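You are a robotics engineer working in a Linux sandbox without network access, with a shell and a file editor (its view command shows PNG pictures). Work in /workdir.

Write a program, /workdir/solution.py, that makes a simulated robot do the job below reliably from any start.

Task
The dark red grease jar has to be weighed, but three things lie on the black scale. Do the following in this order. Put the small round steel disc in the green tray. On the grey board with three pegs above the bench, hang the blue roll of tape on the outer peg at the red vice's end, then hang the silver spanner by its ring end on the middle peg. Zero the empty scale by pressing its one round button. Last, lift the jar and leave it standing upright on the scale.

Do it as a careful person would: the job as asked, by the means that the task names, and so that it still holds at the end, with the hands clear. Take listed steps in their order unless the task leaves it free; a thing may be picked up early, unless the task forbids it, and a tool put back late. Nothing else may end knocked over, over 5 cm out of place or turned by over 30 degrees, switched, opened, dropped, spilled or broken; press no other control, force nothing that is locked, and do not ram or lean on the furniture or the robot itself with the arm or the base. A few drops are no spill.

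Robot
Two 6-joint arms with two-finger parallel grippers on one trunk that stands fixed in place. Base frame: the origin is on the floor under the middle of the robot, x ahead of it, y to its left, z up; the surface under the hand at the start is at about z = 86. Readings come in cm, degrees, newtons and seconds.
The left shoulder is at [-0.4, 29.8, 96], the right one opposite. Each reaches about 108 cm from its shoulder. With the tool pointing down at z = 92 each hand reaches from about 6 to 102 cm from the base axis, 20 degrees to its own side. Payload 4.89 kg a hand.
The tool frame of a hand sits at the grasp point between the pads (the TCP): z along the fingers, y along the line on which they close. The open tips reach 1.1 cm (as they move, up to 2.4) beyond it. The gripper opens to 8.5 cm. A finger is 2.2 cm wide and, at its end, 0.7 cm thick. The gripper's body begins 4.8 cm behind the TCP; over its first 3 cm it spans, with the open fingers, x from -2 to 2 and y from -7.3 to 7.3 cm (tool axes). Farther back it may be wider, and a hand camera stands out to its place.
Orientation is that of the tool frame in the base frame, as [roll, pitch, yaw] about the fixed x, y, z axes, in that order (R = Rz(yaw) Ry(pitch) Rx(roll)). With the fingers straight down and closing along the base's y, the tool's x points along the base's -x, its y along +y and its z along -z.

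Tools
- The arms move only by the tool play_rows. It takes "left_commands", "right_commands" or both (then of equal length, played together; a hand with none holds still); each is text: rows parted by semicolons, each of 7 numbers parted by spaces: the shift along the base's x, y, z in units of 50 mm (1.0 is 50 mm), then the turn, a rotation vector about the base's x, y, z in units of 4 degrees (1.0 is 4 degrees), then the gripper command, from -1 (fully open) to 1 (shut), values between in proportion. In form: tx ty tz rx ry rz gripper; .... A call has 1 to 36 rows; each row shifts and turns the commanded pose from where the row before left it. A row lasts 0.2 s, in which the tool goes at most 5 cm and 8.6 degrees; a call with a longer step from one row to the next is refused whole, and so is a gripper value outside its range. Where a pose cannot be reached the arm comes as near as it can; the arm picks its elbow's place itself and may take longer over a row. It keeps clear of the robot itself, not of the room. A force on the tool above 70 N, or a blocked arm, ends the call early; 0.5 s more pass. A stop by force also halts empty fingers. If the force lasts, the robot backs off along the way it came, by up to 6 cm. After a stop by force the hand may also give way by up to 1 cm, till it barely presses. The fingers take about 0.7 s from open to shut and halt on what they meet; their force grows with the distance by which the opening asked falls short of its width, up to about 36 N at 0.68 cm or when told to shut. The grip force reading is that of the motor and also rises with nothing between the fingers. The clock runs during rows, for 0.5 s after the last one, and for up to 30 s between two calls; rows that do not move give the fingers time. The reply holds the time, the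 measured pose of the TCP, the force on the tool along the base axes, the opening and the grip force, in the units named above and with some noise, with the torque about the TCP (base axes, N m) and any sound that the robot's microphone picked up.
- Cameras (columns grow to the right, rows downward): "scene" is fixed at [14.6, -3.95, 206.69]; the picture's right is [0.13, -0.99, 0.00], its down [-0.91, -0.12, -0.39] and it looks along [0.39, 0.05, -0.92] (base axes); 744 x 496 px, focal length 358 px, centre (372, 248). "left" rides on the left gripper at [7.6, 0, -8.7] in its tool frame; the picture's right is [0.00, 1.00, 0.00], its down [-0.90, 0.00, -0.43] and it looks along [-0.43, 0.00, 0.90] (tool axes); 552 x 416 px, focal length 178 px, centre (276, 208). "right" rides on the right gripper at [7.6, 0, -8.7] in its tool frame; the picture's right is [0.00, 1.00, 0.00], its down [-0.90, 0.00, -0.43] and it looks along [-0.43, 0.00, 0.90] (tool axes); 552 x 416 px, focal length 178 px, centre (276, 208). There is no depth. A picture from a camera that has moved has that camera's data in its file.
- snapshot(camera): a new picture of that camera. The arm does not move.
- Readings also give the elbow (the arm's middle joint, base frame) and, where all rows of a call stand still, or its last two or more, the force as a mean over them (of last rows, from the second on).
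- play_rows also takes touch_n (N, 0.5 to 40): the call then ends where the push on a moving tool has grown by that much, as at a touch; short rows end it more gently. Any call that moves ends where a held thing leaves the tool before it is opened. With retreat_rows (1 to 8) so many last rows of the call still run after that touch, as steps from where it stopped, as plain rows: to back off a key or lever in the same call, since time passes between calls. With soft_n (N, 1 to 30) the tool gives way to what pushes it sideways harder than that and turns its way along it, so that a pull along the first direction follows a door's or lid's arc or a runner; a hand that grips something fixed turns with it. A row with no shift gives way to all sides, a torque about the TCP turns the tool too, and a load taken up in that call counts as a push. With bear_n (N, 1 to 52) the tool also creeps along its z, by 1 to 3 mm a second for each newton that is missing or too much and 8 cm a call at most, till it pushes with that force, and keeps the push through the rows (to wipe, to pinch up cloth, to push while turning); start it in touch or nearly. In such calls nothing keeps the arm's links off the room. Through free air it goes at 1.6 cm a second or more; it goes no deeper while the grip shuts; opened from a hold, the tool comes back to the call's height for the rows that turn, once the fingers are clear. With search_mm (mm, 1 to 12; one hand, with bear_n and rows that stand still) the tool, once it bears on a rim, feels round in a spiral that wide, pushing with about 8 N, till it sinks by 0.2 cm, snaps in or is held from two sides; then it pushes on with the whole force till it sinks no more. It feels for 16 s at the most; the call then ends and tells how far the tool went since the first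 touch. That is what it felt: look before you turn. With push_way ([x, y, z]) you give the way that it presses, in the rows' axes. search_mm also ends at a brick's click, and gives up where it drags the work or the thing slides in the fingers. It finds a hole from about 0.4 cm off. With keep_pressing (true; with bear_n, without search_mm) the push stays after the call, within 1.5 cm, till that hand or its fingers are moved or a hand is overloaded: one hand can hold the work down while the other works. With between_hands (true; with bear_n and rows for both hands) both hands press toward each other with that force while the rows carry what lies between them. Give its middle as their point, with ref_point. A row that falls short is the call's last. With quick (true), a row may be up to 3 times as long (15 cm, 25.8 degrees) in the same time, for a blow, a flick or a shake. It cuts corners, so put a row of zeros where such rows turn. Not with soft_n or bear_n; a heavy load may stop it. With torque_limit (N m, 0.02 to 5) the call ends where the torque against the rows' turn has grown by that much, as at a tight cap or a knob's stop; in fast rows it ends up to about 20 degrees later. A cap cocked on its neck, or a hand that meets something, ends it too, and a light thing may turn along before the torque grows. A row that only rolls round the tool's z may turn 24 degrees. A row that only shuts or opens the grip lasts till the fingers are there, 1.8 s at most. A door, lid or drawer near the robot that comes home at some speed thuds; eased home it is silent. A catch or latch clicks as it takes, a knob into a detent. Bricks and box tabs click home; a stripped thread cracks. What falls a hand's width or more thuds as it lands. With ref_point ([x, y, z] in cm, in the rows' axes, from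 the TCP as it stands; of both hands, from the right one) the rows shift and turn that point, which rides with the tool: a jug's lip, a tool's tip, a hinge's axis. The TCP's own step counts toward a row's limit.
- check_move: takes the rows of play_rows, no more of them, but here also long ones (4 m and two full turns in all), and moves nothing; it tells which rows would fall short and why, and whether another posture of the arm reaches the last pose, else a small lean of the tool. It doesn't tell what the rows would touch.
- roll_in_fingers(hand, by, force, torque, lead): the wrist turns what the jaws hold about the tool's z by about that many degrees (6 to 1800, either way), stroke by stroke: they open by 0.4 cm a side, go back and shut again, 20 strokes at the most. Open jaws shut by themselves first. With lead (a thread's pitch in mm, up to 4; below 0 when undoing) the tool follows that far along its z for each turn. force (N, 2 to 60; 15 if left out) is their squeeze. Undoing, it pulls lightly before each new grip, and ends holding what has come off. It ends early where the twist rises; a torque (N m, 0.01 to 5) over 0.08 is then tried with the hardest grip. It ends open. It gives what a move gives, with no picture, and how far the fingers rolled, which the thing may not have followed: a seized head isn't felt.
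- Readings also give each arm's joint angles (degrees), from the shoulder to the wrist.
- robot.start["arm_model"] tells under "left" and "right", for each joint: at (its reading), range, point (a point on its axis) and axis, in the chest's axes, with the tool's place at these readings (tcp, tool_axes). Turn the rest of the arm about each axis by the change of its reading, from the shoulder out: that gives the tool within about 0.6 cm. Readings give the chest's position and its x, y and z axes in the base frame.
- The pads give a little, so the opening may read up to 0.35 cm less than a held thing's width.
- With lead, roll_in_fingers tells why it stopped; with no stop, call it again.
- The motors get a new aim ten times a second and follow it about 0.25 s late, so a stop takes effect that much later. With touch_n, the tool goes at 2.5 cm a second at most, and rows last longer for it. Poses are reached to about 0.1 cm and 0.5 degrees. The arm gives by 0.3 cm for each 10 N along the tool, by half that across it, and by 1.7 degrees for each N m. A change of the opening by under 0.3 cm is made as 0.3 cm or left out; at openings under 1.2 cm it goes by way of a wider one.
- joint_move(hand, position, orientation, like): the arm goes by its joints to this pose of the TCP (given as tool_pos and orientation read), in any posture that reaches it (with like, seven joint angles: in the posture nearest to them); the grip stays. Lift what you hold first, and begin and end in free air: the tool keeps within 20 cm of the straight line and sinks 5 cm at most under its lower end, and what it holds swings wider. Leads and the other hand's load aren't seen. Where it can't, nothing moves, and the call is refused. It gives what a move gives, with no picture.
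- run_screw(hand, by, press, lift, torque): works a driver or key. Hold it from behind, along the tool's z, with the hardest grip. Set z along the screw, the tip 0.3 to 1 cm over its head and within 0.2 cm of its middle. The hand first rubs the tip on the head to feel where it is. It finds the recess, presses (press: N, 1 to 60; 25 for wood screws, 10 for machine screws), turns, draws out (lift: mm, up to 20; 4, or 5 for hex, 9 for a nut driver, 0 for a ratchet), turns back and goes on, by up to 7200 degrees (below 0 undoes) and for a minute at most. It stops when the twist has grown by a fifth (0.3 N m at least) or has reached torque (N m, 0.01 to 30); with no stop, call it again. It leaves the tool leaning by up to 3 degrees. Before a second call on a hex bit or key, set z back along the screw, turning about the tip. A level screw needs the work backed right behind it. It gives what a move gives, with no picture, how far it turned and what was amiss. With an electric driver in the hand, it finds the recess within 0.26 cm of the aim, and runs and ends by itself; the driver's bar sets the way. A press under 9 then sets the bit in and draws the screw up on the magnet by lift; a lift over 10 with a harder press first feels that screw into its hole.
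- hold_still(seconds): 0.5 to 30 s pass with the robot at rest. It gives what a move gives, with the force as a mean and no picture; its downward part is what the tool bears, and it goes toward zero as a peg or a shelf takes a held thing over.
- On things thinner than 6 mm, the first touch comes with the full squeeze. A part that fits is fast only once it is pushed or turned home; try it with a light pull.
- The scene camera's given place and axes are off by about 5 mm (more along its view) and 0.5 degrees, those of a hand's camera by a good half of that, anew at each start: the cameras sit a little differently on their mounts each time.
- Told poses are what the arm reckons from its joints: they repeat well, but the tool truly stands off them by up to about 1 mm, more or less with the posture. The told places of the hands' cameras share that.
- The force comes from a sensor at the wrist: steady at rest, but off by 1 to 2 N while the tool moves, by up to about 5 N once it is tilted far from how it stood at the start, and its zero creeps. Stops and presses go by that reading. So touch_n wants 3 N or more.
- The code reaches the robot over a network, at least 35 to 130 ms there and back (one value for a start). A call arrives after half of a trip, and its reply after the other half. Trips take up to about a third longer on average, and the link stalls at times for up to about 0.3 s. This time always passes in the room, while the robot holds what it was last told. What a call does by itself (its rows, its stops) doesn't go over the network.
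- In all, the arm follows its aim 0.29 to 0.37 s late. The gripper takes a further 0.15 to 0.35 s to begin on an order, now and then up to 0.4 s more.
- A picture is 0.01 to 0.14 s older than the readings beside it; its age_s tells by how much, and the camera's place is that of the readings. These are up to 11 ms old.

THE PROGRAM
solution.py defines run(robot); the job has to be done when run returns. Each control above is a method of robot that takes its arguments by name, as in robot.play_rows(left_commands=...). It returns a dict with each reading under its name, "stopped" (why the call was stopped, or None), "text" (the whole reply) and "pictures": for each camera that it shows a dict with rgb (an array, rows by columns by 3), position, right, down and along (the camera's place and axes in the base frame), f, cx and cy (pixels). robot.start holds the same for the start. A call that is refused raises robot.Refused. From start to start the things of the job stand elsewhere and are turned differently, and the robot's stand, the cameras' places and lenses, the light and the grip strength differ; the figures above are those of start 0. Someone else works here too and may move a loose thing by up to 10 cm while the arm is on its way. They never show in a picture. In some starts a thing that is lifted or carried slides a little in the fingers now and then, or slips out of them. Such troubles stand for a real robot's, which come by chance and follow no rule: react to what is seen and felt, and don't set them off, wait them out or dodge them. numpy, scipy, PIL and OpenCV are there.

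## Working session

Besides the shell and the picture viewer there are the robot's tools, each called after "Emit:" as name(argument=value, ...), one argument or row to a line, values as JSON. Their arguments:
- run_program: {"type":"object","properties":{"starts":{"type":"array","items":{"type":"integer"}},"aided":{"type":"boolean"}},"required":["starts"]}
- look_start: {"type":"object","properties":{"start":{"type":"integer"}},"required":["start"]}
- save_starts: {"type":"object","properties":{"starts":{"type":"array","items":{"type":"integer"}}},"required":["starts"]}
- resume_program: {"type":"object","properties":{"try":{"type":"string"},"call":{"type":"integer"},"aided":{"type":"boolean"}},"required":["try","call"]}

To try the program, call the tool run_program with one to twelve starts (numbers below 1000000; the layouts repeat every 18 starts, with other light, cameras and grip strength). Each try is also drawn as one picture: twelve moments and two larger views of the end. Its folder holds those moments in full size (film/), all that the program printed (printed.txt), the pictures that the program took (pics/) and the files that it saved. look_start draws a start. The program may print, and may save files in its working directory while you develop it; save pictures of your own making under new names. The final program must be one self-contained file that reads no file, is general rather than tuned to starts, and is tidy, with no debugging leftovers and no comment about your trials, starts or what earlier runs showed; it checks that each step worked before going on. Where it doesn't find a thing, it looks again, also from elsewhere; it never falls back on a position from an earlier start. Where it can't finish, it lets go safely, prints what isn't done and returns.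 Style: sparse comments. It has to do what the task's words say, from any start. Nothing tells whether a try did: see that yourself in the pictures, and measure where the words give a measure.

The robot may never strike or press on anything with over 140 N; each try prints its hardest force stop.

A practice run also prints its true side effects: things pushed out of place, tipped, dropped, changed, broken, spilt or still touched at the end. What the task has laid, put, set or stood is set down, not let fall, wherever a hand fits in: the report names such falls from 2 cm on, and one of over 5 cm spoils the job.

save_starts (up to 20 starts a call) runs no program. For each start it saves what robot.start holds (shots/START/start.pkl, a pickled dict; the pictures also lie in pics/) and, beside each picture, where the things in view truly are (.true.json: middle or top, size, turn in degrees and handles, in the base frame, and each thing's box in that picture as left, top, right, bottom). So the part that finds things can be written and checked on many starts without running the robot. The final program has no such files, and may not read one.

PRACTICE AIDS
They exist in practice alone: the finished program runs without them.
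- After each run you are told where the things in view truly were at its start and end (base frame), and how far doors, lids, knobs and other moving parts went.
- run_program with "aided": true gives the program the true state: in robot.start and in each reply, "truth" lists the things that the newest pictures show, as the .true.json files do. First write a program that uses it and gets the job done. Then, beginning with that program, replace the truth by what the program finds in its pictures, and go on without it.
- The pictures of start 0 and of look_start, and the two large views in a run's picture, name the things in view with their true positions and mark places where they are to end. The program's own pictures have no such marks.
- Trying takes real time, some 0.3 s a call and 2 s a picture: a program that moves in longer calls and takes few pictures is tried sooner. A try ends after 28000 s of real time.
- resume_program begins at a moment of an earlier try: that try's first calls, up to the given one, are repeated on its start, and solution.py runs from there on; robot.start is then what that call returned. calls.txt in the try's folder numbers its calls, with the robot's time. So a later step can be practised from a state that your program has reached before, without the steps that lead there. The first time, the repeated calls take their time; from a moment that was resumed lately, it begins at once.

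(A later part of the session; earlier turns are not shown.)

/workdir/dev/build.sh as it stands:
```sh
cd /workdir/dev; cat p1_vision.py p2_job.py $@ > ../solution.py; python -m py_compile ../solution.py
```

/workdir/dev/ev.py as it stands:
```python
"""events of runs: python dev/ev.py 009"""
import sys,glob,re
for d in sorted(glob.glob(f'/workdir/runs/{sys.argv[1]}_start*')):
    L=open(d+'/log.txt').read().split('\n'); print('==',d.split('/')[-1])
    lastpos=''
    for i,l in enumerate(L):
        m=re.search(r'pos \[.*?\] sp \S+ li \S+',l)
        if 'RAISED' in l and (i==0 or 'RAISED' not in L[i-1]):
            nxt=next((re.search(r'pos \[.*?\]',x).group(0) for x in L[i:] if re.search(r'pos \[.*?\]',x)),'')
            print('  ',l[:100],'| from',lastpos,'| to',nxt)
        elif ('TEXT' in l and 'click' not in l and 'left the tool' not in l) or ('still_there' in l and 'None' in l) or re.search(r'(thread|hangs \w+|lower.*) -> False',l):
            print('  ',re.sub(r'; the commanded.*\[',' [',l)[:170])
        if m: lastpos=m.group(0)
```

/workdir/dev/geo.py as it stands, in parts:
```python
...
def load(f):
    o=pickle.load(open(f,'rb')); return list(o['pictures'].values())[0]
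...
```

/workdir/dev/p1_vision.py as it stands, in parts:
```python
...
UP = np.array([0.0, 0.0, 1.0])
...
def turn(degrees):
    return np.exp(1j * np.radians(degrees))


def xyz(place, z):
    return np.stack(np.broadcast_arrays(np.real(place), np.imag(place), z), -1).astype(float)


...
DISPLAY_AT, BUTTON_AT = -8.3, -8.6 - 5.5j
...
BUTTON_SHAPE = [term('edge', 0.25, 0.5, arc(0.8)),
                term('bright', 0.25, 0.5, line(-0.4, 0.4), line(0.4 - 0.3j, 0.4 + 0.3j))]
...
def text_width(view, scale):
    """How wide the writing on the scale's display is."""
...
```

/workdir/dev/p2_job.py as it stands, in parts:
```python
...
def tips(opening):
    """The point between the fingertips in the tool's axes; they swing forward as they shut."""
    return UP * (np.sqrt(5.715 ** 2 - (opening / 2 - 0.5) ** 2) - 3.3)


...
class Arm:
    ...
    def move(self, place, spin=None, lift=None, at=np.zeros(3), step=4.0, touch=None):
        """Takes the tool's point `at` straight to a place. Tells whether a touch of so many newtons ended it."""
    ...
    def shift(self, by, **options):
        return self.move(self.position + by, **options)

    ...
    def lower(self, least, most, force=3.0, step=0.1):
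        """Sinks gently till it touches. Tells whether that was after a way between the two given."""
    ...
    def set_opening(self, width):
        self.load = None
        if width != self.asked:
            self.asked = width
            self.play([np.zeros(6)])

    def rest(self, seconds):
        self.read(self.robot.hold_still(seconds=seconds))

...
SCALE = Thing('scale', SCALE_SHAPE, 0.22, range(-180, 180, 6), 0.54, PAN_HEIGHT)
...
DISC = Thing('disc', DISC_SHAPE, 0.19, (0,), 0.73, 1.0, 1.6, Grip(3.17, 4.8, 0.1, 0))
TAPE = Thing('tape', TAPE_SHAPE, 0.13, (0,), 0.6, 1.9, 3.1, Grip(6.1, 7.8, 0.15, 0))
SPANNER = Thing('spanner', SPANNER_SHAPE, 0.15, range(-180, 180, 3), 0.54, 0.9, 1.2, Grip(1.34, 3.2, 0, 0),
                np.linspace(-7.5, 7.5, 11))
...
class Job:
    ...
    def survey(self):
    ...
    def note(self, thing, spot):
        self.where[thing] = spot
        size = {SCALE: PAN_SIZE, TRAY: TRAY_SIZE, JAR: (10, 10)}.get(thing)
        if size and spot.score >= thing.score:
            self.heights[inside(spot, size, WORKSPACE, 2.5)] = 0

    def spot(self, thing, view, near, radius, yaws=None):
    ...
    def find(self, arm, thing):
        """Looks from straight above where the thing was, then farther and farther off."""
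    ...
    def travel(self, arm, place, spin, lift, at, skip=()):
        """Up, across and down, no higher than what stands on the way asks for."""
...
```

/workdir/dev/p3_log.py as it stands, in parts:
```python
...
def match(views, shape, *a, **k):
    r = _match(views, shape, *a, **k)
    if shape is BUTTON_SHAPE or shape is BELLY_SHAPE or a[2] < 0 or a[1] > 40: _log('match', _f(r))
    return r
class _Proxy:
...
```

Emit:
run_program(
  starts=[61,53,63,64,65,66,67,68],
)

```text
start 61: the program ran to its end; ended at 286 s after 178 calls; force stops 0; side effects: none; picture: runs/022_start61/film.png
truly, at the start (base frame, cm): steel setting disc middle [31.4, -17.8, 88.3], turned -159.0 degrees; green pass tray middle [57.4, -17.4, 87.5], turned 133.0 degrees; insulating tape middle [30.6, -11.0, 88.7], turned -90.0 degrees; right peg top [93.0, -17.0, 132.3], turned -90.0 degrees; spanner middle [39.1, -16.5, 88.2], turned 103.0 degrees; middle peg top [93.0, -1.0, 132.3], turned -90.0 degrees; parts scale tare button middle [23.7, -20.5, 87.9], slid to -0.0 (shut 0.0, open 0.2); grease jar middle [37.0, 1.0, 93.5], turned 82.0 degrees; parts scale pan top [34.1, -15.0, 87.8], turned -90.0 degrees
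truly, at the end (base frame, cm): steel setting disc middle [57.2, -17.4, 86.9], turned -24.0 degrees; green pass tray middle [57.4, -17.4, 87.5], turned 133.0 degrees; insulating tape middle [92.3, -17.0, 130.6], turned 90.0 degrees; right peg top [93.0, -17.0, 132.3], turned -90.0 degrees; spanner middle [91.7, -0.9, 124.1], turned 155.0 degrees; middle peg top [93.0, -1.0, 132.3], turned -90.0 degrees; parts scale tare button middle [23.7, -20.5, 87.9], slid to -0.0 (shut 0.0, open 0.2); grease jar middle [34.1, -14.7, 95.3], turned 82.0 degrees; parts scale pan top [34.1, -15.0, 87.8], turned -90.0 degrees
truly, parts that move: parts scale tare button slides from 0 (shut) to 2 (open) mm: -0 at the start, -0 to 1.6 on the way, -0 at the end; gauge plunger slides from 0 (shut) to 40 (open) mm: -0 at the start, -0 to -0 on the way, -0 at the end; hand valve lever turns from -20 (shut) to 20 (open) degrees: -20 at the start, -20 to -20 on the way, -20 at the end; throttle knob turns from -90 (shut) to 90 (open) degrees: 90 at the start, 90 to 90 on the way, 90 at the end; test cylinder rod slides from 0 (shut) to 60 (open) mm: 0 at the start, 0 to 0 on the way, 0 at the end; vice jaw slides from 0 (shut) to 80 (open) mm: -0 at the start, -0 to -0 on the way, -0 at the end; vice screw bar turns from 0 (shut) to 200 (open) degrees: -0 at the start, -0 to -0 on the way, -0 at the end
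Done.
sim 286 s, cpu 9 s

start 53: the program ran to its end; ended at 343 s after 229 calls; force stops 0; side effects: none; picture: runs/022_start53/film.png
truly, at the start (base frame, cm): steel setting disc middle [36.4, -14.0, 88.3], turned -90.0 degrees; green pass tray middle [76.6, -14.8, 87.5], turned 10.0 degrees; insulating tape middle [36.3, -7.3, 88.7], turned -174.0 degrees; right peg top [98.0, -12.0, 132.3], turned -90.0 degrees; spanner middle [46.9, -10.9, 88.2], turned -83.0 degrees; middle peg top [98.0, 4.0, 132.3], turned -90.0 degrees; parts scale tare button middle [29.5, -15.5, 87.9], slid to -0.0 (shut 0.0, open 0.2); grease jar middle [43.7, 15.0, 93.5], turned 75.0 degrees; parts scale pan top [39.9, -10.0, 87.8], turned -90.0 degrees
truly, at the end (base frame, cm): steel setting disc middle [76.5, -14.8, 86.9], turned -59.0 degrees; green pass tray middle [76.6, -14.8, 87.5], turned 10.0 degrees; insulating tape middle [97.6, -12.1, 130.6], turned 72.0 degrees; right peg top [98.0, -12.0, 132.3], turned -90.0 degrees; spanner middle [96.5, 4.0, 124.1], turned 157.0 degrees; middle peg top [98.0, 4.0, 132.3], turned -90.0 degrees; parts scale tare button middle [29.5, -15.5, 87.9], slid to -0.0 (shut 0.0, open 0.2); grease jar middle [39.6, -9.7, 95.3], turned 76.0 degrees; parts scale pan top [39.9, -10.0, 87.8], turned -90.0 degrees
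truly, parts that move: parts scale tare button slides from 0 (shut) to 2 (open) mm: -0 at the start, -0 to 1.4 on the way, -0 at the end; gauge plunger slides from 0 (shut) to 40 (open) mm: -0 at the start, -0 to -0 on the way, -0 at the end; hand valve lever turns from -20 (shut) to 20 (open) degrees: -20 at the start, -20 to -20 on the way, -20 at the end; throttle knob turns from -90 (shut) to 90 (open) degrees: 90 at the start, 90 to 90 on the way, 90 at the end; test cylinder rod slides from 0 (shut) to 60 (open) mm: 0 at the start, 0 to 0 on the way, 0 at the end; vice jaw slides from 0 (shut) to 80 (open) mm: -0 at the start, -0 to -0 on the way, -0 at the end; vice screw bar turns from 0 (shut) to 200 (open) degrees: -0 at the start, -0 to -0 on the way, -0 at the end
Trying again: the spanner slipped out of the fingers.
Trying again: the jar slipped out of the fingers.
Done.
sim 343 s, cpu 10 s

start 63: the program ran to its end; ended at 286 s after 179 calls; force stops 0; side effects: none; picture: runs/022_start63/film.png
truly, at the start (base frame, cm): steel setting disc middle [42.1, -19.3, 88.3], turned 91.0 degrees; green pass tray middle [73.9, -20.2, 87.5], turned -125.0 degrees; insulating tape middle [37.6, -10.1, 88.7], turned -23.0 degrees; right peg top [98.0, -12.0, 132.3], turned -90.0 degrees; spanner middle [49.3, -13.7, 88.2], turned -90.0 degrees; middle peg top [98.0, 4.0, 132.3], turned -90.0 degrees; parts scale tare button middle [34.4, -19.2, 87.9], slid to -0.0 (shut 0.0, open 0.2); grease jar middle [34.5, 3.4, 93.5], turned -153.0 degrees; parts scale pan top [44.8, -13.7, 87.8], turned -90.0 degrees
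truly, at the end (base frame, cm): steel setting disc middle [74.0, -20.2, 86.9], turned 91.0 degrees; green pass tray middle [73.9, -20.2, 87.5], turned -125.0 degrees; insulating tape middle [97.6, -12.0, 130.6], turned 91.0 degrees; right peg top [98.0, -12.0, 132.3], turned -90.0 degrees; spanner middle [96.4, 3.8, 124.1], turned -130.0 degrees; middle peg top [98.0, 4.0, 132.3], turned -90.0 degrees; parts scale tare button middle [34.4, -19.2, 87.9], slid to -0.0 (shut 0.0, open 0.2); grease jar middle [44.6, -13.7, 95.3], turned -153.0 degrees; parts scale pan top [44.8, -13.7, 87.8], turned -90.0 degrees
truly, parts that move: parts scale tare button slides from 0 (shut) to 2 (open) mm: -0 at the start, -0 to 1.3 on the way, -0 at the end; gauge plunger slides from 0 (shut) to 40 (open) mm: -0 at the start, -0 to -0 on the way, -0 at the end; hand valve lever turns from -20 (shut) to 20 (open) degrees: -20 at the start, -20 to -20 on the way, -20 at the end; throttle knob turns from -90 (shut) to 90 (open) degrees: 90 at the start, 90 to 90 on the way, 90 at the end; test cylinder rod slides from 0 (shut) to 60 (open) mm: 0 at the start, 0 to 0 on the way, 0 at the end; vice jaw slides from 0 (shut) to 80 (open) mm: -0 at the start, -0 to -0 on the way, -0 at the end; vice screw bar turns from 0 (shut) to 200 (open) degrees: -0 at the start, -0 to -0 on the way, -0 at the end
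Done.
sim 286 s, cpu 8 s

start 64: the program ran to its end; ended at 318 s after 199 calls; force stops 0; side effects: none; picture: runs/022_start64/film.png
truly, at the start (base frame, cm): steel setting disc middle [41.1, -14.8, 88.3], turned 57.0 degrees; green pass tray middle [86.4, -20.6, 87.5], turned 0.0 degrees; insulating tape middle [42.7, -6.8, 88.7], turned -60.0 degrees; right peg top [98.0, -12.0, 132.3], turned -90.0 degrees; spanner middle [53.4, -10.0, 88.2], turned -90.0 degrees; middle peg top [98.0, 4.0, 132.3], turned -90.0 degrees; parts scale tare button middle [38.5, -15.5, 87.9], slid to -0.0 (shut 0.0, open 0.2); grease jar middle [45.2, 32.9, 93.5], turned -68.0 degrees; parts scale pan top [48.9, -10.0, 87.8], turned -90.0 degrees
truly, at the end (base frame, cm): steel setting disc middle [85.7, -20.7, 86.9], turned 15.0 degrees; green pass tray middle [86.4, -20.6, 87.5], turned 0.0 degrees; insulating tape middle [97.3, -12.0, 130.6], turned 92.0 degrees; right peg top [98.0, -12.0, 132.3], turned -90.0 degrees; spanner middle [96.0, 4.0, 124.1], turned 169.0 degrees; middle peg top [98.0, 4.0, 132.3], turned -90.0 degrees; parts scale tare button middle [38.5, -15.5, 87.9], slid to -0.0 (shut 0.0, open 0.2); grease jar middle [49.3, -10.0, 95.3], turned -68.0 degrees
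truly, parts that move: parts scale tare button slides from 0 (shut) to 2 (open) mm: -0 at the start, -0 to 1.4 on the way, -0 at the end; gauge plunger slides from 0 (shut) to 40 (open) mm: -0 at the start, -0 to -0 on the way, -0 at the end; hand valve lever turns from -20 (shut) to 20 (open) degrees: -20 at the start, -20 to -20 on the way, -20 at the end; throttle knob turns from -90 (shut) to 90 (open) degrees: 90 at the start, 90 to 90 on the way, 90 at the end; test cylinder rod slides from 0 (shut) to 60 (open) mm: 0 at the start, 0 to 0 on the way, 0 at the end; red air valve lever turns from 90 (shut) to 0 (open) degrees: 0 at the start, 0 to 0 on the way, 0 at the end; vice jaw slides from 0 (shut) to 80 (open) mm: -0 at the start, -0 to -0 on the way, -0 at the end; vice screw bar turns from 0 (shut) to 200 (open) degrees: -0 at the start, -0 to -0 on the way, -0 at the end
Trying again: the disc slipped out of the fingers.
Done.
sim 318 s, cpu 9 s

start 65: the program ran to its end; ended at 281 s after 193 calls; force stops 0; side effects: none; picture: runs/022_start65/film.png
truly, at the start (base frame, cm): steel setting disc middle [45.4, -13.4, 88.3], turned -73.0 degrees; green pass tray middle [84.2, -8.7, 87.5], turned 12.0 degrees; insulating tape middle [46.4, -4.0, 88.7], turned -7.0 degrees; right peg top [93.0, -12.0, 132.3], turned -90.0 degrees; spanner middle [57.8, -10.0, 88.2], turned -90.0 degrees; middle peg top [93.0, 4.0, 132.3], turned -90.0 degrees; parts scale tare button middle [42.9, -15.5, 87.9], slid to -0.0 (shut 0.0, open 0.2); grease jar middle [37.1, 8.0, 93.5], turned 8.0 degrees; parts scale pan top [53.3, -10.0, 87.8], turned -90.0 degrees
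truly, at the end (base frame, cm): steel setting disc middle [83.5, -8.6, 86.9], turned -45.0 degrees; green pass tray middle [84.2, -8.7, 87.5], turned 12.0 degrees; insulating tape middle [92.5, -12.0, 130.6], turned 93.0 degrees; right peg top [93.0, -12.0, 132.3], turned -90.0 degrees; spanner middle [91.4, 3.8, 124.1], turned -129.0 degrees; middle peg top [93.0, 4.0, 132.3], turned -90.0 degrees; parts scale tare button middle [42.9, -15.5, 87.9], slid to -0.0 (shut 0.0, open 0.2); grease jar middle [53.3, -10.1, 95.3], turned 8.0 degrees; parts scale pan top [53.3, -10.0, 87.8], turned -90.0 degrees
truly, parts that move: parts scale tare button slides from 0 (shut) to 2 (open) mm: -0 at the start, -0 to 1.4 on the way, -0 at the end; gauge plunger slides from 0 (shut) to 40 (open) mm: -0 at the start, -0 to -0 on the way, -0 at the end; hand valve lever turns from -20 (shut) to 20 (open) degrees: -20 at the start, -20 to -20 on the way, -20 at the end; throttle knob turns from -90 (shut) to 90 (open) degrees: 90 at the start, 90 to 90 on the way, 90 at the end; test cylinder rod slides from 0 (shut) to 60 (open) mm: 0 at the start, 0 to 0 on the way, 0 at the end; red air valve lever turns from 90 (shut) to 0 (open) degrees: 0 at the start, 0 to 0 on the way, 0 at the end; vice jaw slides from 0 (shut) to 80 (open) mm: -0 at the start, -0 to -0 on the way, -0 at the end; vice screw bar turns from 0 (shut) to 200 (open) degrees: -0 at the start, -0 to -0 on the way, -0 at the end
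Trying again: the disc has moved.
Done.
sim 281 s, cpu 10 s

start 66: the program ran to its end; ended at 348 s after 236 calls; force stops 0; side effects: none; picture: runs/022_start66/film.png
truly, at the start (base frame, cm): steel setting disc middle [30.5, -16.8, 88.3], turned -14.0 degrees; green pass tray middle [45.4, -32.9, 87.5], turned -90.0 degrees; insulating tape middle [32.3, -6.2, 88.7], turned -96.0 degrees; right peg top [98.0, -12.0, 132.3], turned -90.0 degrees; spanner middle [45.2, -9.7, 88.2], turned -99.0 degrees; middle peg top [98.0, 4.0, 132.3], turned -90.0 degrees; parts scale tare button middle [27.8, -15.5, 87.9], slid to -0.0 (shut 0.0, open 0.2); grease jar middle [31.8, 18.5, 93.5], turned 86.0 degrees; parts scale pan top [38.2, -10.0, 87.8], turned -90.0 degrees; blue rag middle [59.9, -34.4, 86.3], its own corners [[54.0, -29.5, 86.1], [53.9, -30.0, 86.3], [54.1, -30.1, 86.5], [54.4, -29.6, 86.6]], 27% lying open; parts scale middle [36.4, -10.0, 86.9], turned -90.0 degrees; gauge plunger middle [75.0, 1.0, 98.5], slid to -0.0 (shut 0.0, open 4.0)
truly, at the end (base frame, cm): steel setting disc middle [45.4, -32.8, 86.9], turned -55.0 degrees; green pass tray middle [45.4, -32.9, 87.5], turned -90.0 degrees; insulating tape middle [97.4, -12.0, 130.6], turned 90.0 degrees; right peg top [98.0, -12.0, 132.3], turned -90.0 degrees; spanner middle [96.5, 3.8, 124.1], turned -128.0 degrees; middle peg top [98.0, 4.0, 132.3], turned -90.0 degrees; parts scale tare button middle [27.8, -15.5, 87.9], slid to -0.0 (shut 0.0, open 0.2); grease jar middle [38.2, -9.9, 95.3], turned 86.0 degrees; parts scale pan top [38.2, -10.0, 87.8], turned -90.0 degrees
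truly, parts that move: parts scale tare button slides from 0 (shut) to 2 (open) mm: -0 at the start, -0 to 1.1 on the way, -0 at the end; gauge plunger slides from 0 (shut) to 40 (open) mm: -0 at the start, -0 to -0 on the way, -0 at the end; hand valve lever turns from -20 (shut) to 20 (open) degrees: -20 at the start, -20 to -20 on the way, -20 at the end; throttle knob turns from -90 (shut) to 90 (open) degrees: 90 at the start, 90 to 90 on the way, 90 at the end; test cylinder rod slides from 0 (shut) to 60 (open) mm: 0 at the start, 0 to 0 on the way, 0 at the end; vice jaw slides from 0 (shut) to 80 (open) mm: -0 at the start, -0 to -0 on the way, -0 at the end; vice screw bar turns from 0 (shut) to 200 (open) degrees: -0 at the start, -0 to -0 on the way, -0 at the end
Trying again: the spanner slipped out of the fingers.
Done.
sim 348 s, cpu 11 s

start 67: the program ran to its end; ended at 285 s after 185 calls; force stops 0; side effects: none; picture: runs/022_start67/film.png
truly, at the start (base frame, cm): steel setting disc middle [43.5, -20.6, 88.3], turned 71.0 degrees; green pass tray middle [70.6, -16.4, 87.5], turned 159.0 degrees; insulating tape middle [41.8, -9.8, 88.7], turned 173.0 degrees; right peg top [93.0, -17.0, 132.3], turned -90.0 degrees; spanner middle [52.9, -13.4, 88.2], turned 110.0 degrees; middle peg top [93.0, -1.0, 132.3], turned -90.0 degrees; parts scale tare button middle [37.2, -20.5, 87.9], slid to -0.0 (shut 0.0, open 0.2); grease jar middle [44.2, 17.3, 93.5], turned -2.0 degrees; parts scale pan top [47.6, -15.0, 87.8], turned -90.0 degrees
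truly, at the end (base frame, cm): steel setting disc middle [71.0, -16.4, 86.9], turned 132.0 degrees; green pass tray middle [70.6, -16.4, 87.5], turned 159.0 degrees; insulating tape middle [92.2, -17.0, 130.6], turned -86.0 degrees; right peg top [93.0, -17.0, 132.3], turned -90.0 degrees; spanner middle [91.5, -1.0, 124.1], turned 162.0 degrees; middle peg top [93.0, -1.0, 132.3], turned -90.0 degrees; parts scale tare button middle [37.2, -20.5, 87.9], slid to -0.0 (shut 0.0, open 0.2); grease jar middle [47.6, -15.3, 95.3], turned -2.0 degrees; parts scale pan top [47.6, -15.0, 87.8], turned -90.0 degrees
truly, parts that move: parts scale tare button slides from 0 (shut) to 2 (open) mm: -0 at the start, -0 to 1.6 on the way, -0 at the end; gauge plunger slides from 0 (shut) to 40 (open) mm: -0 at the start, -0 to -0 on the way, -0 at the end; hand valve lever turns from -20 (shut) to 20 (open) degrees: -20 at the start, -20 to -20 on the way, -20 at the end; throttle knob turns from -90 (shut) to 90 (open) degrees: 90 at the start, 90 to 90 on the way, 90 at the end; test cylinder rod slides from 0 (shut) to 60 (open) mm: 0 at the start, 0 to 0 on the way, 0 at the end; red air valve lever turns from 90 (shut) to 0 (open) degrees: 0 at the start, 0 to 0 on the way, 0 at the end; vice jaw slides from 0 (shut) to 80 (open) mm: -0 at the start, -0 to -0 on the way, -0 at the end; vice screw bar turns from 0 (shut) to 200 (open) degrees: -0 at the start, -0 to -0 on the way, -0 at the end
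Trying again: the spanner has moved.
Done.
sim 284 s, cpu 9 s

start 68: the program ran to its end; ended at 278 s after 177 calls; force stops 0; side effects: none; picture: runs/022_start68/film.png
truly, at the start (base frame, cm): steel setting disc middle [49.3, -13.5, 88.3], turned -91.0 degrees; green pass tray middle [91.8, -17.8, 87.5], turned 180.0 degrees; insulating tape middle [48.5, -6.0, 88.7], turned 99.0 degrees; right peg top [98.0, -12.0, 132.3], turned -90.0 degrees; spanner middle [56.6, -11.8, 88.2], turned 98.0 degrees; middle peg top [98.0, 4.0, 132.3], turned -90.0 degrees; parts scale tare button middle [39.9, -15.5, 87.9], slid to -0.0 (shut 0.0, open 0.2); grease jar middle [36.4, 15.2, 93.5], turned 33.0 degrees; parts scale pan top [50.3, -10.0, 87.8], turned -90.0 degrees
truly, at the end (base frame, cm): steel setting disc middle [91.3, -17.8, 86.9], turned -45.0 degrees; green pass tray middle [91.8, -17.8, 87.5], turned 180.0 degrees; insulating tape middle [97.4, -12.1, 130.6], turned -91.0 degrees; right peg top [98.0, -12.0, 132.3], turned -90.0 degrees; spanner middle [96.5, 4.1, 124.1], turned 151.0 degrees; middle peg top [98.0, 4.0, 132.3], turned -90.0 degrees; parts scale tare button middle [39.9, -15.5, 87.9], slid to -0.0 (shut 0.0, open 0.2); grease jar middle [50.2, -10.0, 95.3], turned 32.0 degrees; parts scale pan top [50.3, -10.0, 87.8], turned -90.0 degrees
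truly, parts that move: parts scale tare button slides from 0 (shut) to 2 (open) mm: -0 at the start, -0 to 1.6 on the way, -0 at the end; gauge plunger slides from 0 (shut) to 40 (open) mm: -0 at the start, -0 to -0 on the way, -0 at the end; hand valve lever turns from -20 (shut) to 20 (open) degrees: -20 at the start, -20 to -20 on the way, -20 at the end; throttle knob turns from -90 (shut) to 90 (open) degrees: 90 at the start, 90 to 90 on the way, 90 at the end; test cylinder rod slides from 0 (shut) to 60 (open) mm: 0 at the start, 0 to 0 on the way, 0 at the end; vice jaw slides from 0 (shut) to 80 (open) mm: -0 at the start, -0 to -0 on the way, -0 at the end; vice screw bar turns from 0 (shut) to 200 (open) degrees: -0 at the start, -0 to -0 on the way, -0 at the end
Done.
sim 278 s, cpu 8 s
```

```bash
cd /workdir; python dev/ev.py 022; n=$(grep -n "text_width" runs/022_start66/log.txt | head -1 | cut -d: -f1); sed -n "$((n-8)),$((n+22))p" runs/022_start66/log.txt | cut -c1-160; for d in runs/02[12]_start*; do echo $d $(grep text_width $d/log.txt | awk '{print $5}') $(grep -c click $d/log.txt) $(grep " t10 \| t16 " $d/log.txt | sed 's/.*pos \[[^ ]* [^ ]* \([^]]*\)\].*F \(\[.*\]\).*/\1 \2/'); done
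```

```text
== 022_start53
   115 181.2 move RAISED Slip('the spanner slipped out of the fingers') | from pos [34.78 0.20 88.69] sp -91 li -0 | to pos [34.74 0.15 91.73]
   161 249.2 TEXT None ['right hand out of reach, approached as far as the arm can: row 2 (row 2: joint 3 at its end (1 is at the shoulder); short by 0.4 cm and 0.0 degrees)
   200 307.2 move RAISED Slip('the jar slipped out of the fingers') | from pos [43.50 15.00 105.41] sp 0 li 0 | to pos [39.42 -9.70 105.35]
== 022_start61
== 022_start63
   133 211.7 TEXT None ['right hand out of reach, approached as far as the arm can: row 2 (row 2: joint 3 at its end (1 is at the shoulder); short by 0.4 cm and 0.0 degrees)
== 022_start64
    43  59.2 move RAISED Slip('the disc slipped out of the fingers') | from pos [41.02 -14.82 90.32] sp 0 li 0 | to pos [40.97 -14.84 93.28]
== 022_start65
    38  48.6 still_there disc -> None 
    38  48.6 grasp RAISED Setback('the disc has moved') | from pos [45.27 -13.58 91.96] sp 20 li 0 | to pos [45.24 -13.61 96.94]
== 022_start66
   165 247.8 TEXT None ['right hand out of reach, approached as far as the arm can: row 1 (row 1: joint 3 at its end (1 is at the shoulder); short by 0.4 cm and 0.0 degrees)
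   168 249.9 TEXT None ['right hand out of reach, approached as far as the arm can: row 1 (row 1: joint 3 at its end (1 is at the shoulder); short by 0.4 cm and 1.0 degrees)
   176 258.9 thread -> False 
== 022_start67
    95 146.7 still_there spanner -> None 
    95 146.7 grasp RAISED Setback('the spanner has moved') | from pos [53.26 -13.55 95.49] sp 109 li 0 | to pos [53.24 -13.56 100.43]
== 022_start68
201 292.7 PIC 45 right
201 292.7 spot scale -> [0.72 (35.96 -9.93) -0.26 86.00] 
201 292.7 note scale [0.72 (35.96 -9.93) -0.26 86.00] -> None 
202 292.7 PIC 46 scene
202 292.7 spot jar -> [0.29 (34.40 10.13) 0 86.00] 
202 292.7 spot jar -> [0.74 (30.45 18.37) 0 86.00] 
202 292.7 spot tray -> [0.85 (44.76 -32.45) 90.00 86.00] 
202 292.7 spot tray -> [0.86 (45.01 -32.60) 90.02 86.00] 
202 292.7 text_width -> 2.90 
203 294.7 set_opening 0 -> None pos [43.49 -9.95 109.29] sp -0 li 0 F [0.3 0.2 0.3] op 0.00
203 294.7 stance [27.33 -15.39 88.20] -> [0 0] 
204 296.4 move [27.33 -15.39 106.90] -> False pos [27.27 -15.38 109.24] sp 0 li 0 F [ 0.8  0.  -0.1] op 0.00
205 298.3 move [27.33 -15.39 93.80] -> False pos [27.35 -15.40 96.30] sp 0 li 0 F [0.3 0.5 0.3] op 0.00
206 298.3 PIC 47 right
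206 298.3 match [0.76 (27.49 -15.39) -0.26 87.80]
207 301.6 move [27.49 -15.39 88.80] t6 -> False pos [27.49 -15.38 91.22] sp 0 li 0 F [-0.3 -0.2  0.6] op 0.00
208 305.9 TEXT stopped in row 19 (right hand): the force on the tool changed by as much as was asked; the commanded pose now lies on th ['heard: click']
208 305.9 move [27.49 -15.38 88.42] t10 -> True pos [27.45 -15.38 90.32] sp 0 li 0 F [-0.1  0.1  3.4] op 0.00
208 305.9 lower 0.60 2.80 -> True 
209 307.8 move [27.45 -15.38 95.32] -> False pos [27.45 -15.38 95.20] sp 0 li 0 F [-0.8  0.1 -0.2] op 0.00
211 310.8 PIC 48 right
211 310.8 text_width -> 2.85 
212 310.8 PIC 49 scene
212 310.8 spot jar -> [0.74 (30.44 18.37) 0 86.00] 
212 310.8 spot tray -> [0.86 (45.01 -32.65) 90.00 86.00] 
213 313.8 move [20.01 -15.19 86.00] -> False pos [27.46 -15.23 114.30] sp -0 li 0 F [-0.1  0.6 -0.6] op 0.00
214 316.3 move [31.63 17.97 86.00] -> False pos [39.23 17.97 114.30] sp 0 li 0 F [ 0.   0.1 -0.5] op 0.00
215 316.3 PIC 50 right
215 316.3 spot jar -> [0.81 (31.52 18.57) 0 86.00] 
215 316.3 note jar [0.81 (31.52 18.57) 0 86.00] -> None 
216 316.3 PIC 51 scene
runs/021_start51 2.95 2.80 4.90 1 90.35 [ 0.1 -0.2 3.4]
runs/021_start52 2.90 2.85 4.95 1 90.31 [-0.2 0. 2.8]
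runs/021_start53 2.95 2.95 4.95 1 90.29 [-0.5 -0.1 3.1]
runs/021_start54 3.00 3.00 5.10 1 90.29 [-0.3 -0.9 3.3]
runs/021_start55 2.90 2.85 5.00 1 90.39 [ 0. -0.2 3.2]
runs/021_start56 3.00 2.90 4.95 1 90.32 [ 0.8 -0.3 2.8]
runs/021_start57 2.95 2.85 5.05 1 90.27 [ 0.2 -1. 2.7]
runs/021_start58 2.95 2.85 4.95 1 90.26 [-0.2 0.2 2.8]
runs/021_start59 2.90 2.80 4.90 1 90.25 [ 1.1 -0.8 2.3]
runs/021_start60 2.85 2.75 4.95 1 90.22 [ 0.4 -0.3 3. ]
runs/021_start61 2.90 2.80 4.95 1 90.25 [-0.2 0.3 2.6]
runs/021_start62 3.00 2.90 5.00 1 90.30 [-0.6 0.3 2.3]
runs/022_start53 2.95 2.95 5.00 1 90.28 [0.1 0.3 2.6]
runs/022_start61 2.85 2.80 4.90 1 90.25 [-0.1 0.5 2.3]
runs/022_start63 2.90 2.90 4.95 1 90.37 [-1.4 -1.3 3.5]
runs/022_start64 2.85 2.75 4.95 1 90.38 [-1.1 1.9 2.7]
runs/022_start65 2.90 2.80 4.95 1 90.27 [1. 0.6 2.4]
runs/022_start66 2.90 2.85 4.95 1 90.32 [-0.1 0.1 3.4]
runs/022_start67 2.85 2.65 4.85 1 90.20 [ 0.1 -0.3 1.8]
runs/022_start68 2.90 2.85 4.90 1 90.28 [1.3 0.3 2.7]
```

```bash
cd /workdir; cat runs/018_start41/printed.txt | cut -c1-150; python - <<'E'
import glob,json
for f in sorted(glob.glob('shots/*/pics/*scene*.true.json')+glob.glob('shots/*/*scene*.true.json'))[:1]:
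    d=json.load(open(f)); d=d if isinstance(d,list) else d.get('things',d)
    for t in d:
        if 'scale' in t['name']: print(t)
E
n=$(grep -n "thread -> False" runs/022_start66/log.txt | head -1 | cut -d: -f1); sed -n "$((n-24)),$((n+26))p" runs/022_start66/log.txt | cut -c1-130 | grep -v PIC
```

```text
0 90.58 0.6  5.15 {}
1 90.48 0.3  5.1000000000000005 {}
2 90.49 0.2  5.1000000000000005 {}
3 90.49 0.3  5.1000000000000005 {}
4 90.43 1.7  5.15 {}
5 90.42 1.7  5.15 {}
6 90.38 2.4  5.1000000000000005 {}
7 90.38 2.2  4.95 {}
8 90.35 2.9  click 5.1000000000000005 {}
9 90.33 3.0  5.1000000000000005 {}
10 90.31 3.3  5.1000000000000005 {}
11 90.24 4.7  5.1000000000000005 {}
4.050000000000001
{'name': 'parts scale tare button', 'centre': [26.1, -15.5, 87.9], 'handles': [[26.1, -15.5, 88.1]], 'moves': 'slides', 'axis': [0.0, 0.0, -1.0], 'now': -0.0, 'shut_open': [0.0, 0.2]}
{'name': 'parts scale pan', 'top': [36.5, -10.0, 87.8], 'size': [14.6, 14.0], 'yaw': -90.0}
156 236.3 move [92.66 3.86 133.94] -> False pos [90.45 4.39 131.07] sp 173 li 62 F [-0.3 -1.7 -0.4] op 1.23
157 237.6 move [93.11 3.86 133.63] t12 -> False pos [91.09 4.38 130.58] sp 173 li 64 F [-1.1 -0.9  0. ] op 1.23
158 238.9 move [93.56 3.86 133.31] t12 -> False pos [91.45 4.34 130.43] sp 173 li 64 F [-0.3 -1.1  0.1] op 1.23
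159 240.4 move [94.01 3.86 132.99] t12 -> False pos [92.05 4.39 129.93] sp 173 li 66 F [-0.6 -1.9 -0.2] op 1.23
160 241.6 move [94.46 3.86 132.68] t12 -> False pos [92.41 4.39 129.67] sp 173 li 66 F [-0.4 -0.8  0.2] op 1.23
161 243.0 move [94.85 3.86 132.43] t12 -> False pos [93.04 4.33 129.33] sp 173 li 68 F [-1.1 -0.5  0.1] op 1.23
162 244.4 move [95.24 3.86 132.18] t12 -> False pos [93.47 4.40 128.98] sp 173 li 69 F [-1.1 -0.5  0.6] op 1.23
163 245.7 move [95.89 3.86 132.13] t12 -> False pos [94.34 4.35 128.90] sp 173 li 75 F [-0.7 -0.4  0.6] op 1.27
164 247.0 move [96.29 3.86 132.13] t12 -> False pos [95.22 4.35 128.68] sp 173 li 86 F [-3.2  0.7  4.5] op 1.27
165 247.8 TEXT None ['right hand out of reach, approached as far as the arm can: row 1 (row 1: joint 3 at its end (1 is at the sho
165 247.8 move [96.69 3.92 132.25] t12 -> False pos [95.22 4.34 128.68] sp 173 li 86 F [-2.7  0.8  5. ] op 1.27
166 247.8 seated [0.24 [3.30 0.03 0.47] 8]
167 249.1 move [96.69 3.92 132.25] t15 -> False pos [95.29 4.31 128.69] sp 173 li 86 F [-4.8  2.   6. ] op 1.27
168 249.9 TEXT None ['right hand out of reach, approached as far as the arm can: row 1 (row 1: joint 3 at its end (1 is at the sho
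168 249.9 move [96.29 3.86 132.13] t15 -> False pos [95.30 4.31 128.69] sp 173 li 86 F [-4.5  2.4  6.3] op 1.27
169 251.1 move [95.89 3.86 132.13] t15 -> False pos [94.52 4.28 128.83] sp 173 li 75 F [-2.4  0.2  5.9] op 1.27
170 252.4 move [95.24 3.86 132.18] t15 -> False pos [93.50 4.32 129.01] sp 173 li 69 F [-0.4 -0.2  4.7] op 1.27
171 253.4 move [94.85 3.86 132.43] t15 -> False pos [93.07 4.34 129.07] sp 173 li 68 F [ 0.9 -0.7  0.7] op 1.27
172 254.5 move [94.46 3.86 132.68] t15 -> False pos [92.50 4.38 129.66] sp 173 li 66 F [-0.7 -0.3  0.2] op 1.27
173 255.6 move [94.01 3.86 132.99] t15 -> False pos [91.97 4.31 129.96] sp 173 li 66 F [-0.6 -0.8 -1. ] op 1.27
174 256.7 move [93.56 3.86 133.31] t15 -> False pos [91.49 4.40 130.34] sp 173 li 64 F [-0.9 -0.9 -0.6] op 1.27
175 257.8 move [93.11 3.86 133.63] t15 -> False pos [91.04 4.39 130.66] sp 173 li 64 F [-0.3 -0.6 -0.3] op 1.27
176 258.9 move [92.66 3.86 133.94] t15 -> False pos [90.50 4.38 131.00] sp 173 li 62 F [-0.3 -0.8  0.1] op 1.27
176 258.9 thread -> False 
177 260.1 move [91.16 -0.14 133.94] -> False pos [88.51 0.40 131.46] sp 173 li 53 F [-0.3 -0.7 -0.2] op 1.27
178 260.1 track_hoop -> [0.52 [3.60 0.05 1.01] 20] 
179 261.9 move [92.66 3.86 133.94] -> False pos [90.03 4.34 131.33] sp 173 li 61 F [-0.9 -1.1 -0.4] op 1.27
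180 261.9 track_hoop -> [0.53 [3.54 0.05 1.19] 20] 
181 263.1 move [92.66 3.86 133.94] -> False pos [89.91 4.33 131.43] sp 173 li 61 F [-0.6 -0.8 -0.5] op 1.27
182 264.4 move [93.11 3.86 133.63] t12 -> False pos [90.38 4.30 131.11] sp 173 li 62 F [-1.  -0.5 -0.2] op 1.27
183 265.7 move [93.56 3.86 133.31] t12 -> False pos [90.97 4.35 130.75] sp 173 li 63 F [-0.8 -1.1  0.4] op 1.27
184 266.9 move [94.01 3.86 132.99] t12 -> False pos [91.36 4.34 130.36] sp 173 li 64 F [-1.   0.1 -0.3] op 1.27
185 268.2 move [94.46 3.86 132.68] t12 -> False pos [91.91 4.34 129.98] sp 173 li 65 F [-0.8 -0.6 -0.2] op 1.27
186 269.5 move [94.85 3.86 132.43] t12 -> False pos [92.29 4.38 129.76] sp 173 li 66 F [-1.  -1.2 -0.4] op 1.27
187 270.8 move [95.24 3.86 132.18] t12 -> False pos [92.81 4.31 129.43] sp 173 li 67 F [-0.5 -0.9  0.7] op 1.27
188 272.5 move [95.89 3.86 132.13] t12 -> False pos [93.58 4.26 129.28] sp 173 li 71 F [-0.7 -0.4  0.5] op 1.27
189 273.7 move [96.29 3.86 132.13] t12 -> False pos [94.16 4.38 128.99] sp 173 li 74 F [-1.  -0.8 -0.4] op 1.27
190 275.2 move [96.69 3.86 132.13] t12 -> False pos [95.26 4.26 128.73] sp 173 li 86 F [-1.7 -1.5  0.1] op 1.27
191 275.2 seated [0.36 [3.61 0.00 1.04] 20]
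192 277.0 move [95.26 4.26 127.53] t3 -> True pos [95.24 4.30 128.54] sp 173 li 86 F [-1.7 -0.6  0.9] op 1.27
192 277.0 lower -0.30 1.20 -> True 
192 277.0 thread -> True 
193 278.3 set_opening 3.50 -> None pos [95.24 4.30 128.54] sp 173 li 86 F [-1.5 -0.8  0.4] op 3.48
194 280.2 move [85.24 4.30 126.54] -> False pos [85.27 4.29 126.61] sp 173 li 86 F [-1.4 -0.7  0.8] op 3.48
195 280.2 match [0.59 (-8.07 0.38) -2.35 -4.50]
195 280.2 hangs spanner -> True 
```

```bash
cd /workdir; cat > dev/x_a.py <<'E'


def run(robot):
    global _LOG
    _LOG = open('log.txt', 'w'); robot = _Proxy(robot)
    job = Job(robot); job.survey(); arm = job.right
    view = job.find(arm, SCALE); scale = job.where[SCALE]; top = 87.8
    for t in (DISC, TAPE, SPANNER): job.note(t, job.spot(t, view, scale.place, 13))
    print('before', text_width(view, scale))
    place = scale.place + BUTTON_AT * turn(scale.yaw); arm.set_opening(0)
    job.travel(arm, xyz(place, top + 6), 0, 0, tips(0))
    b = match([arm.view()], BUTTON_SHAPE, place, 1.6, top, 0.08, (scale.yaw,))
    arm.move(xyz(b.place, top + 1.0), at=tips(0), step=0.4, touch=6)
    print(arm.lower(0.6, 2.8, force=10, step=0.08), arm.position, arm.force, arm.clicked)
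    arm.shift(5 * UP, step=1); arm.rest(2.5); print('after', text_width(arm.view(), scale))
E
sh dev/build.sh p3_log.py x_a.py
```

```text
(no output)
```

Emit:
run_program(
  starts=[66,51,63],
  aided=true,
)

```text
start 66: the program ran to its end; ended at 61 s after 35 calls; force stops 0; side effects: none; picture: runs/023_start66/film.png
truly, at the start (base frame, cm): steel setting disc middle [30.5, -16.8, 88.3], turned -14.0 degrees; green pass tray middle [45.4, -32.9, 87.5], turned -90.0 degrees; insulating tape middle [32.3, -6.2, 88.7], turned -96.0 degrees; right peg top [98.0, -12.0, 132.3], turned -90.0 degrees; spanner middle [45.2, -9.7, 88.2], turned -99.0 degrees; middle peg top [98.0, 4.0, 132.3], turned -90.0 degrees; parts scale tare button middle [27.8, -15.5, 87.9], slid to -0.0 (shut 0.0, open 0.2); grease jar middle [31.8, 18.5, 93.5], turned 86.0 degrees; parts scale pan top [38.2, -10.0, 87.8], turned -90.0 degrees; blue rag middle [59.9, -34.4, 86.3], its own corners [[54.0, -29.5, 86.1], [53.9, -30.0, 86.3], [54.1, -30.1, 86.5], [54.4, -29.6, 86.6]], 27% lying open; parts scale middle [36.4, -10.0, 86.9], turned -90.0 degrees; gauge plunger middle [75.0, 1.0, 98.5], slid to -0.0 (shut 0.0, open 4.0)
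truly, at the end (base frame, cm): steel setting disc middle [30.5, -16.8, 88.3], turned -14.0 degrees; green pass tray middle [45.4, -32.9, 87.5], turned -90.0 degrees; insulating tape middle [32.3, -6.2, 88.7], turned -96.0 degrees; right peg top [98.0, -12.0, 132.3], turned -90.0 degrees; spanner middle [45.2, -9.7, 88.2], turned -99.0 degrees; middle peg top [98.0, 4.0, 132.3], turned -90.0 degrees; parts scale tare button middle [27.8, -15.5, 87.9], slid to -0.0 (shut 0.0, open 0.2); grease jar middle [31.8, 18.5, 93.5], turned 86.0 degrees; parts scale pan top [38.2, -10.0, 87.8], turned -90.0 degrees; parts scale middle [36.4, -10.0, 86.9], turned -90.0 degrees; blue rag middle [59.9, -34.4, 86.3], its own corners [[54.0, -29.5, 86.1], [53.9, -30.0, 86.3], [54.1, -30.1, 86.5], [54.4, -29.6, 86.6]], 27% lying open
truly, parts that move: parts scale tare button slides from 0 (shut) to 2 (open) mm: -0 at the start, -0 to 1.1 on the way, -0 at the end; gauge plunger slides from 0 (shut) to 40 (open) mm: -0 at the start, -0 to -0 on the way, -0 at the end; hand valve lever turns from -20 (shut) to 20 (open) degrees: -20 at the start, -20 to -20 on the way, -20 at the end; throttle knob turns from -90 (shut) to 90 (open) degrees: 90 at the start, 90 to 90 on the way, 90 at the end; test cylinder rod slides from 0 (shut) to 60 (open) mm: 0 at the start, 0 to 0 on the way, 0 at the end; vice jaw slides from 0 (shut) to 80 (open) mm: -0 at the start, -0 to -0 on the way, -0 at the end; vice screw bar turns from 0 (shut) to 200 (open) degrees: -0 at the start, -0 to -0 on the way, -0 at the end
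before 4.800000000000001
True [ 27.52 -15.46  90.3 ] [0.2 0.2 3.1] True
after 2.8500000000000005

start 51: the program ran to its end; ended at 57 s after 35 calls; force stops 0; side effects: none; picture: runs/023_start51/film.png
truly, at the start (base frame, cm): steel setting disc middle [48.7, -17.0, 88.3], turned 13.0 degrees; green pass tray middle [92.2, -7.6, 87.5], turned 165.0 degrees; insulating tape middle [43.8, -6.2, 88.7], turned -85.0 degrees; right peg top [93.0, -12.0, 132.3], turned -90.0 degrees; spanner middle [53.9, -10.0, 88.2], turned -90.0 degrees; middle peg top [93.0, 4.0, 132.3], turned -90.0 degrees; parts scale tare button middle [39.0, -15.5, 87.9], slid to -0.0 (shut 0.0, open 0.2); grease jar middle [47.8, 19.1, 93.5], turned 176.0 degrees; parts scale pan top [49.4, -10.0, 87.8], turned -90.0 degrees
truly, at the end (base frame, cm): steel setting disc middle [48.7, -17.0, 88.3], turned 13.0 degrees; green pass tray middle [92.2, -7.6, 87.5], turned 165.0 degrees; insulating tape middle [43.8, -6.2, 88.7], turned -85.0 degrees; right peg top [93.0, -12.0, 132.3], turned -90.0 degrees; spanner middle [53.9, -10.0, 88.2], turned -90.0 degrees; middle peg top [93.0, 4.0, 132.3], turned -90.0 degrees; parts scale tare button middle [39.0, -15.5, 87.9], slid to -0.0 (shut 0.0, open 0.2); grease jar middle [47.8, 19.1, 93.5], turned 176.0 degrees; parts scale pan top [49.4, -10.0, 87.8], turned -90.0 degrees; parts scale middle [47.6, -10.0, 86.9], turned -90.0 degrees; blue rag middle [54.9, -34.5, 86.3], its own corners [[49.0, -29.5, 86.1], [48.9, -30.1, 86.3], [49.1, -30.1, 86.5], [49.4, -29.6, 86.6]], 27% lying open; gauge plunger middle [70.0, 1.0, 98.5], slid to -0.0 (shut 0.0, open 4.0)
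truly, parts that move: parts scale tare button slides from 0 (shut) to 2 (open) mm: -0 at the start, -0 to 1.3 on the way, -0 at the end; gauge plunger slides from 0 (shut) to 40 (open) mm: -0 at the start, -0 to -0 on the way, -0 at the end; hand valve lever turns from -20 (shut) to 20 (open) degrees: -20 at the start, -20 to -20 on the way, -20 at the end; throttle knob turns from -90 (shut) to 90 (open) degrees: 90 at the start, 90 to 90 on the way, 90 at the end; test cylinder rod slides from 0 (shut) to 60 (open) mm: 0 at the start, 0 to 0 on the way, 0 at the end; vice jaw slides from 0 (shut) to 80 (open) mm: -0 at the start, -0 to -0 on the way, -0 at the end; vice screw bar turns from 0 (shut) to 200 (open) degrees: -0 at the start, -0 to -0 on the way, -0 at the end
before 4.750000000000001
True [ 39.11 -15.51  90.35] [0.7 0.4 3. ] True
after 2.8000000000000003

start 63: the program ran to its end; ended at 59 s after 35 calls; force stops 0; side effects: none; picture: runs/023_start63/film.png
truly, at the start (base frame, cm): steel setting disc middle [42.1, -19.3, 88.3], turned 91.0 degrees; green pass tray middle [73.9, -20.2, 87.5], turned -125.0 degrees; insulating tape middle [37.6, -10.1, 88.7], turned -23.0 degrees; right peg top [98.0, -12.0, 132.3], turned -90.0 degrees; spanner middle [49.3, -13.7, 88.2], turned -90.0 degrees; middle peg top [98.0, 4.0, 132.3], turned -90.0 degrees; parts scale tare button middle [34.4, -19.2, 87.9], slid to -0.0 (shut 0.0, open 0.2); grease jar middle [34.5, 3.4, 93.5], turned -153.0 degrees; parts scale pan top [44.8, -13.7, 87.8], turned -90.0 degrees
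truly, at the end (base frame, cm): steel setting disc middle [42.1, -19.3, 88.3], turned 91.0 degrees; green pass tray middle [73.9, -20.2, 87.5], turned -125.0 degrees; insulating tape middle [37.6, -10.1, 88.7], turned -23.0 degrees; right peg top [98.0, -12.0, 132.3], turned -90.0 degrees; spanner middle [49.3, -13.7, 88.2], turned -90.0 degrees; middle peg top [98.0, 4.0, 132.3], turned -90.0 degrees; parts scale tare button middle [34.4, -19.2, 87.9], slid to -0.0 (shut 0.0, open 0.2); grease jar middle [34.5, 3.4, 93.5], turned -153.0 degrees; parts scale pan top [44.8, -13.7, 87.8], turned -90.0 degrees; parts scale middle [43.0, -13.7, 86.9], turned -90.0 degrees; blue rag middle [59.9, -34.5, 86.3], its own corners [[54.0, -29.5, 86.1], [53.9, -30.1, 86.3], [54.1, -30.1, 86.5], [54.4, -29.6, 86.6]], 27% lying open
truly, parts that move: parts scale tare button slides from 0 (shut) to 2 (open) mm: -0 at the start, -0 to 1.2 on the way, -0 at the end; gauge plunger slides from 0 (shut) to 40 (open) mm: -0 at the start, -0 to -0 on the way, -0 at the end; hand valve lever turns from -20 (shut) to 20 (open) degrees: -20 at the start, -20 to -20 on the way, -20 at the end; throttle knob turns from -90 (shut) to 90 (open) degrees: 90 at the start, 90 to 90 on the way, 90 at the end; test cylinder rod slides from 0 (shut) to 60 (open) mm: 0 at the start, 0 to 0 on the way, 0 at the end; vice jaw slides from 0 (shut) to 80 (open) mm: -0 at the start, -0 to -0 on the way, -0 at the end; vice screw bar turns from 0 (shut) to 200 (open) degrees: -0 at the start, -0 to -0 on the way, -0 at the end
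before 5.1000000000000005
True [ 34.41 -19.07  90.38] [-0.5 -1.   4.2] True
after 4.050000000000001
```

```bash
cd /workdir; python - <<'E'
import glob
from PIL import Image
ims=[]
for s in (66,51,63):
    fs=sorted(f for f in glob.glob(f'runs/023_start{s}/pics/*_right.png'))
    ims.append([Image.open(f).crop((176,120,426,290)) for f in fs[-2:]])
out=Image.new('RGB',(750,340))
for i,p in enumerate(ims):
    for j,im in enumerate(p): out.paste(im,(250*i,170*j))
out.save('/tmp/a.png')
E
```

```text
(no output)
```

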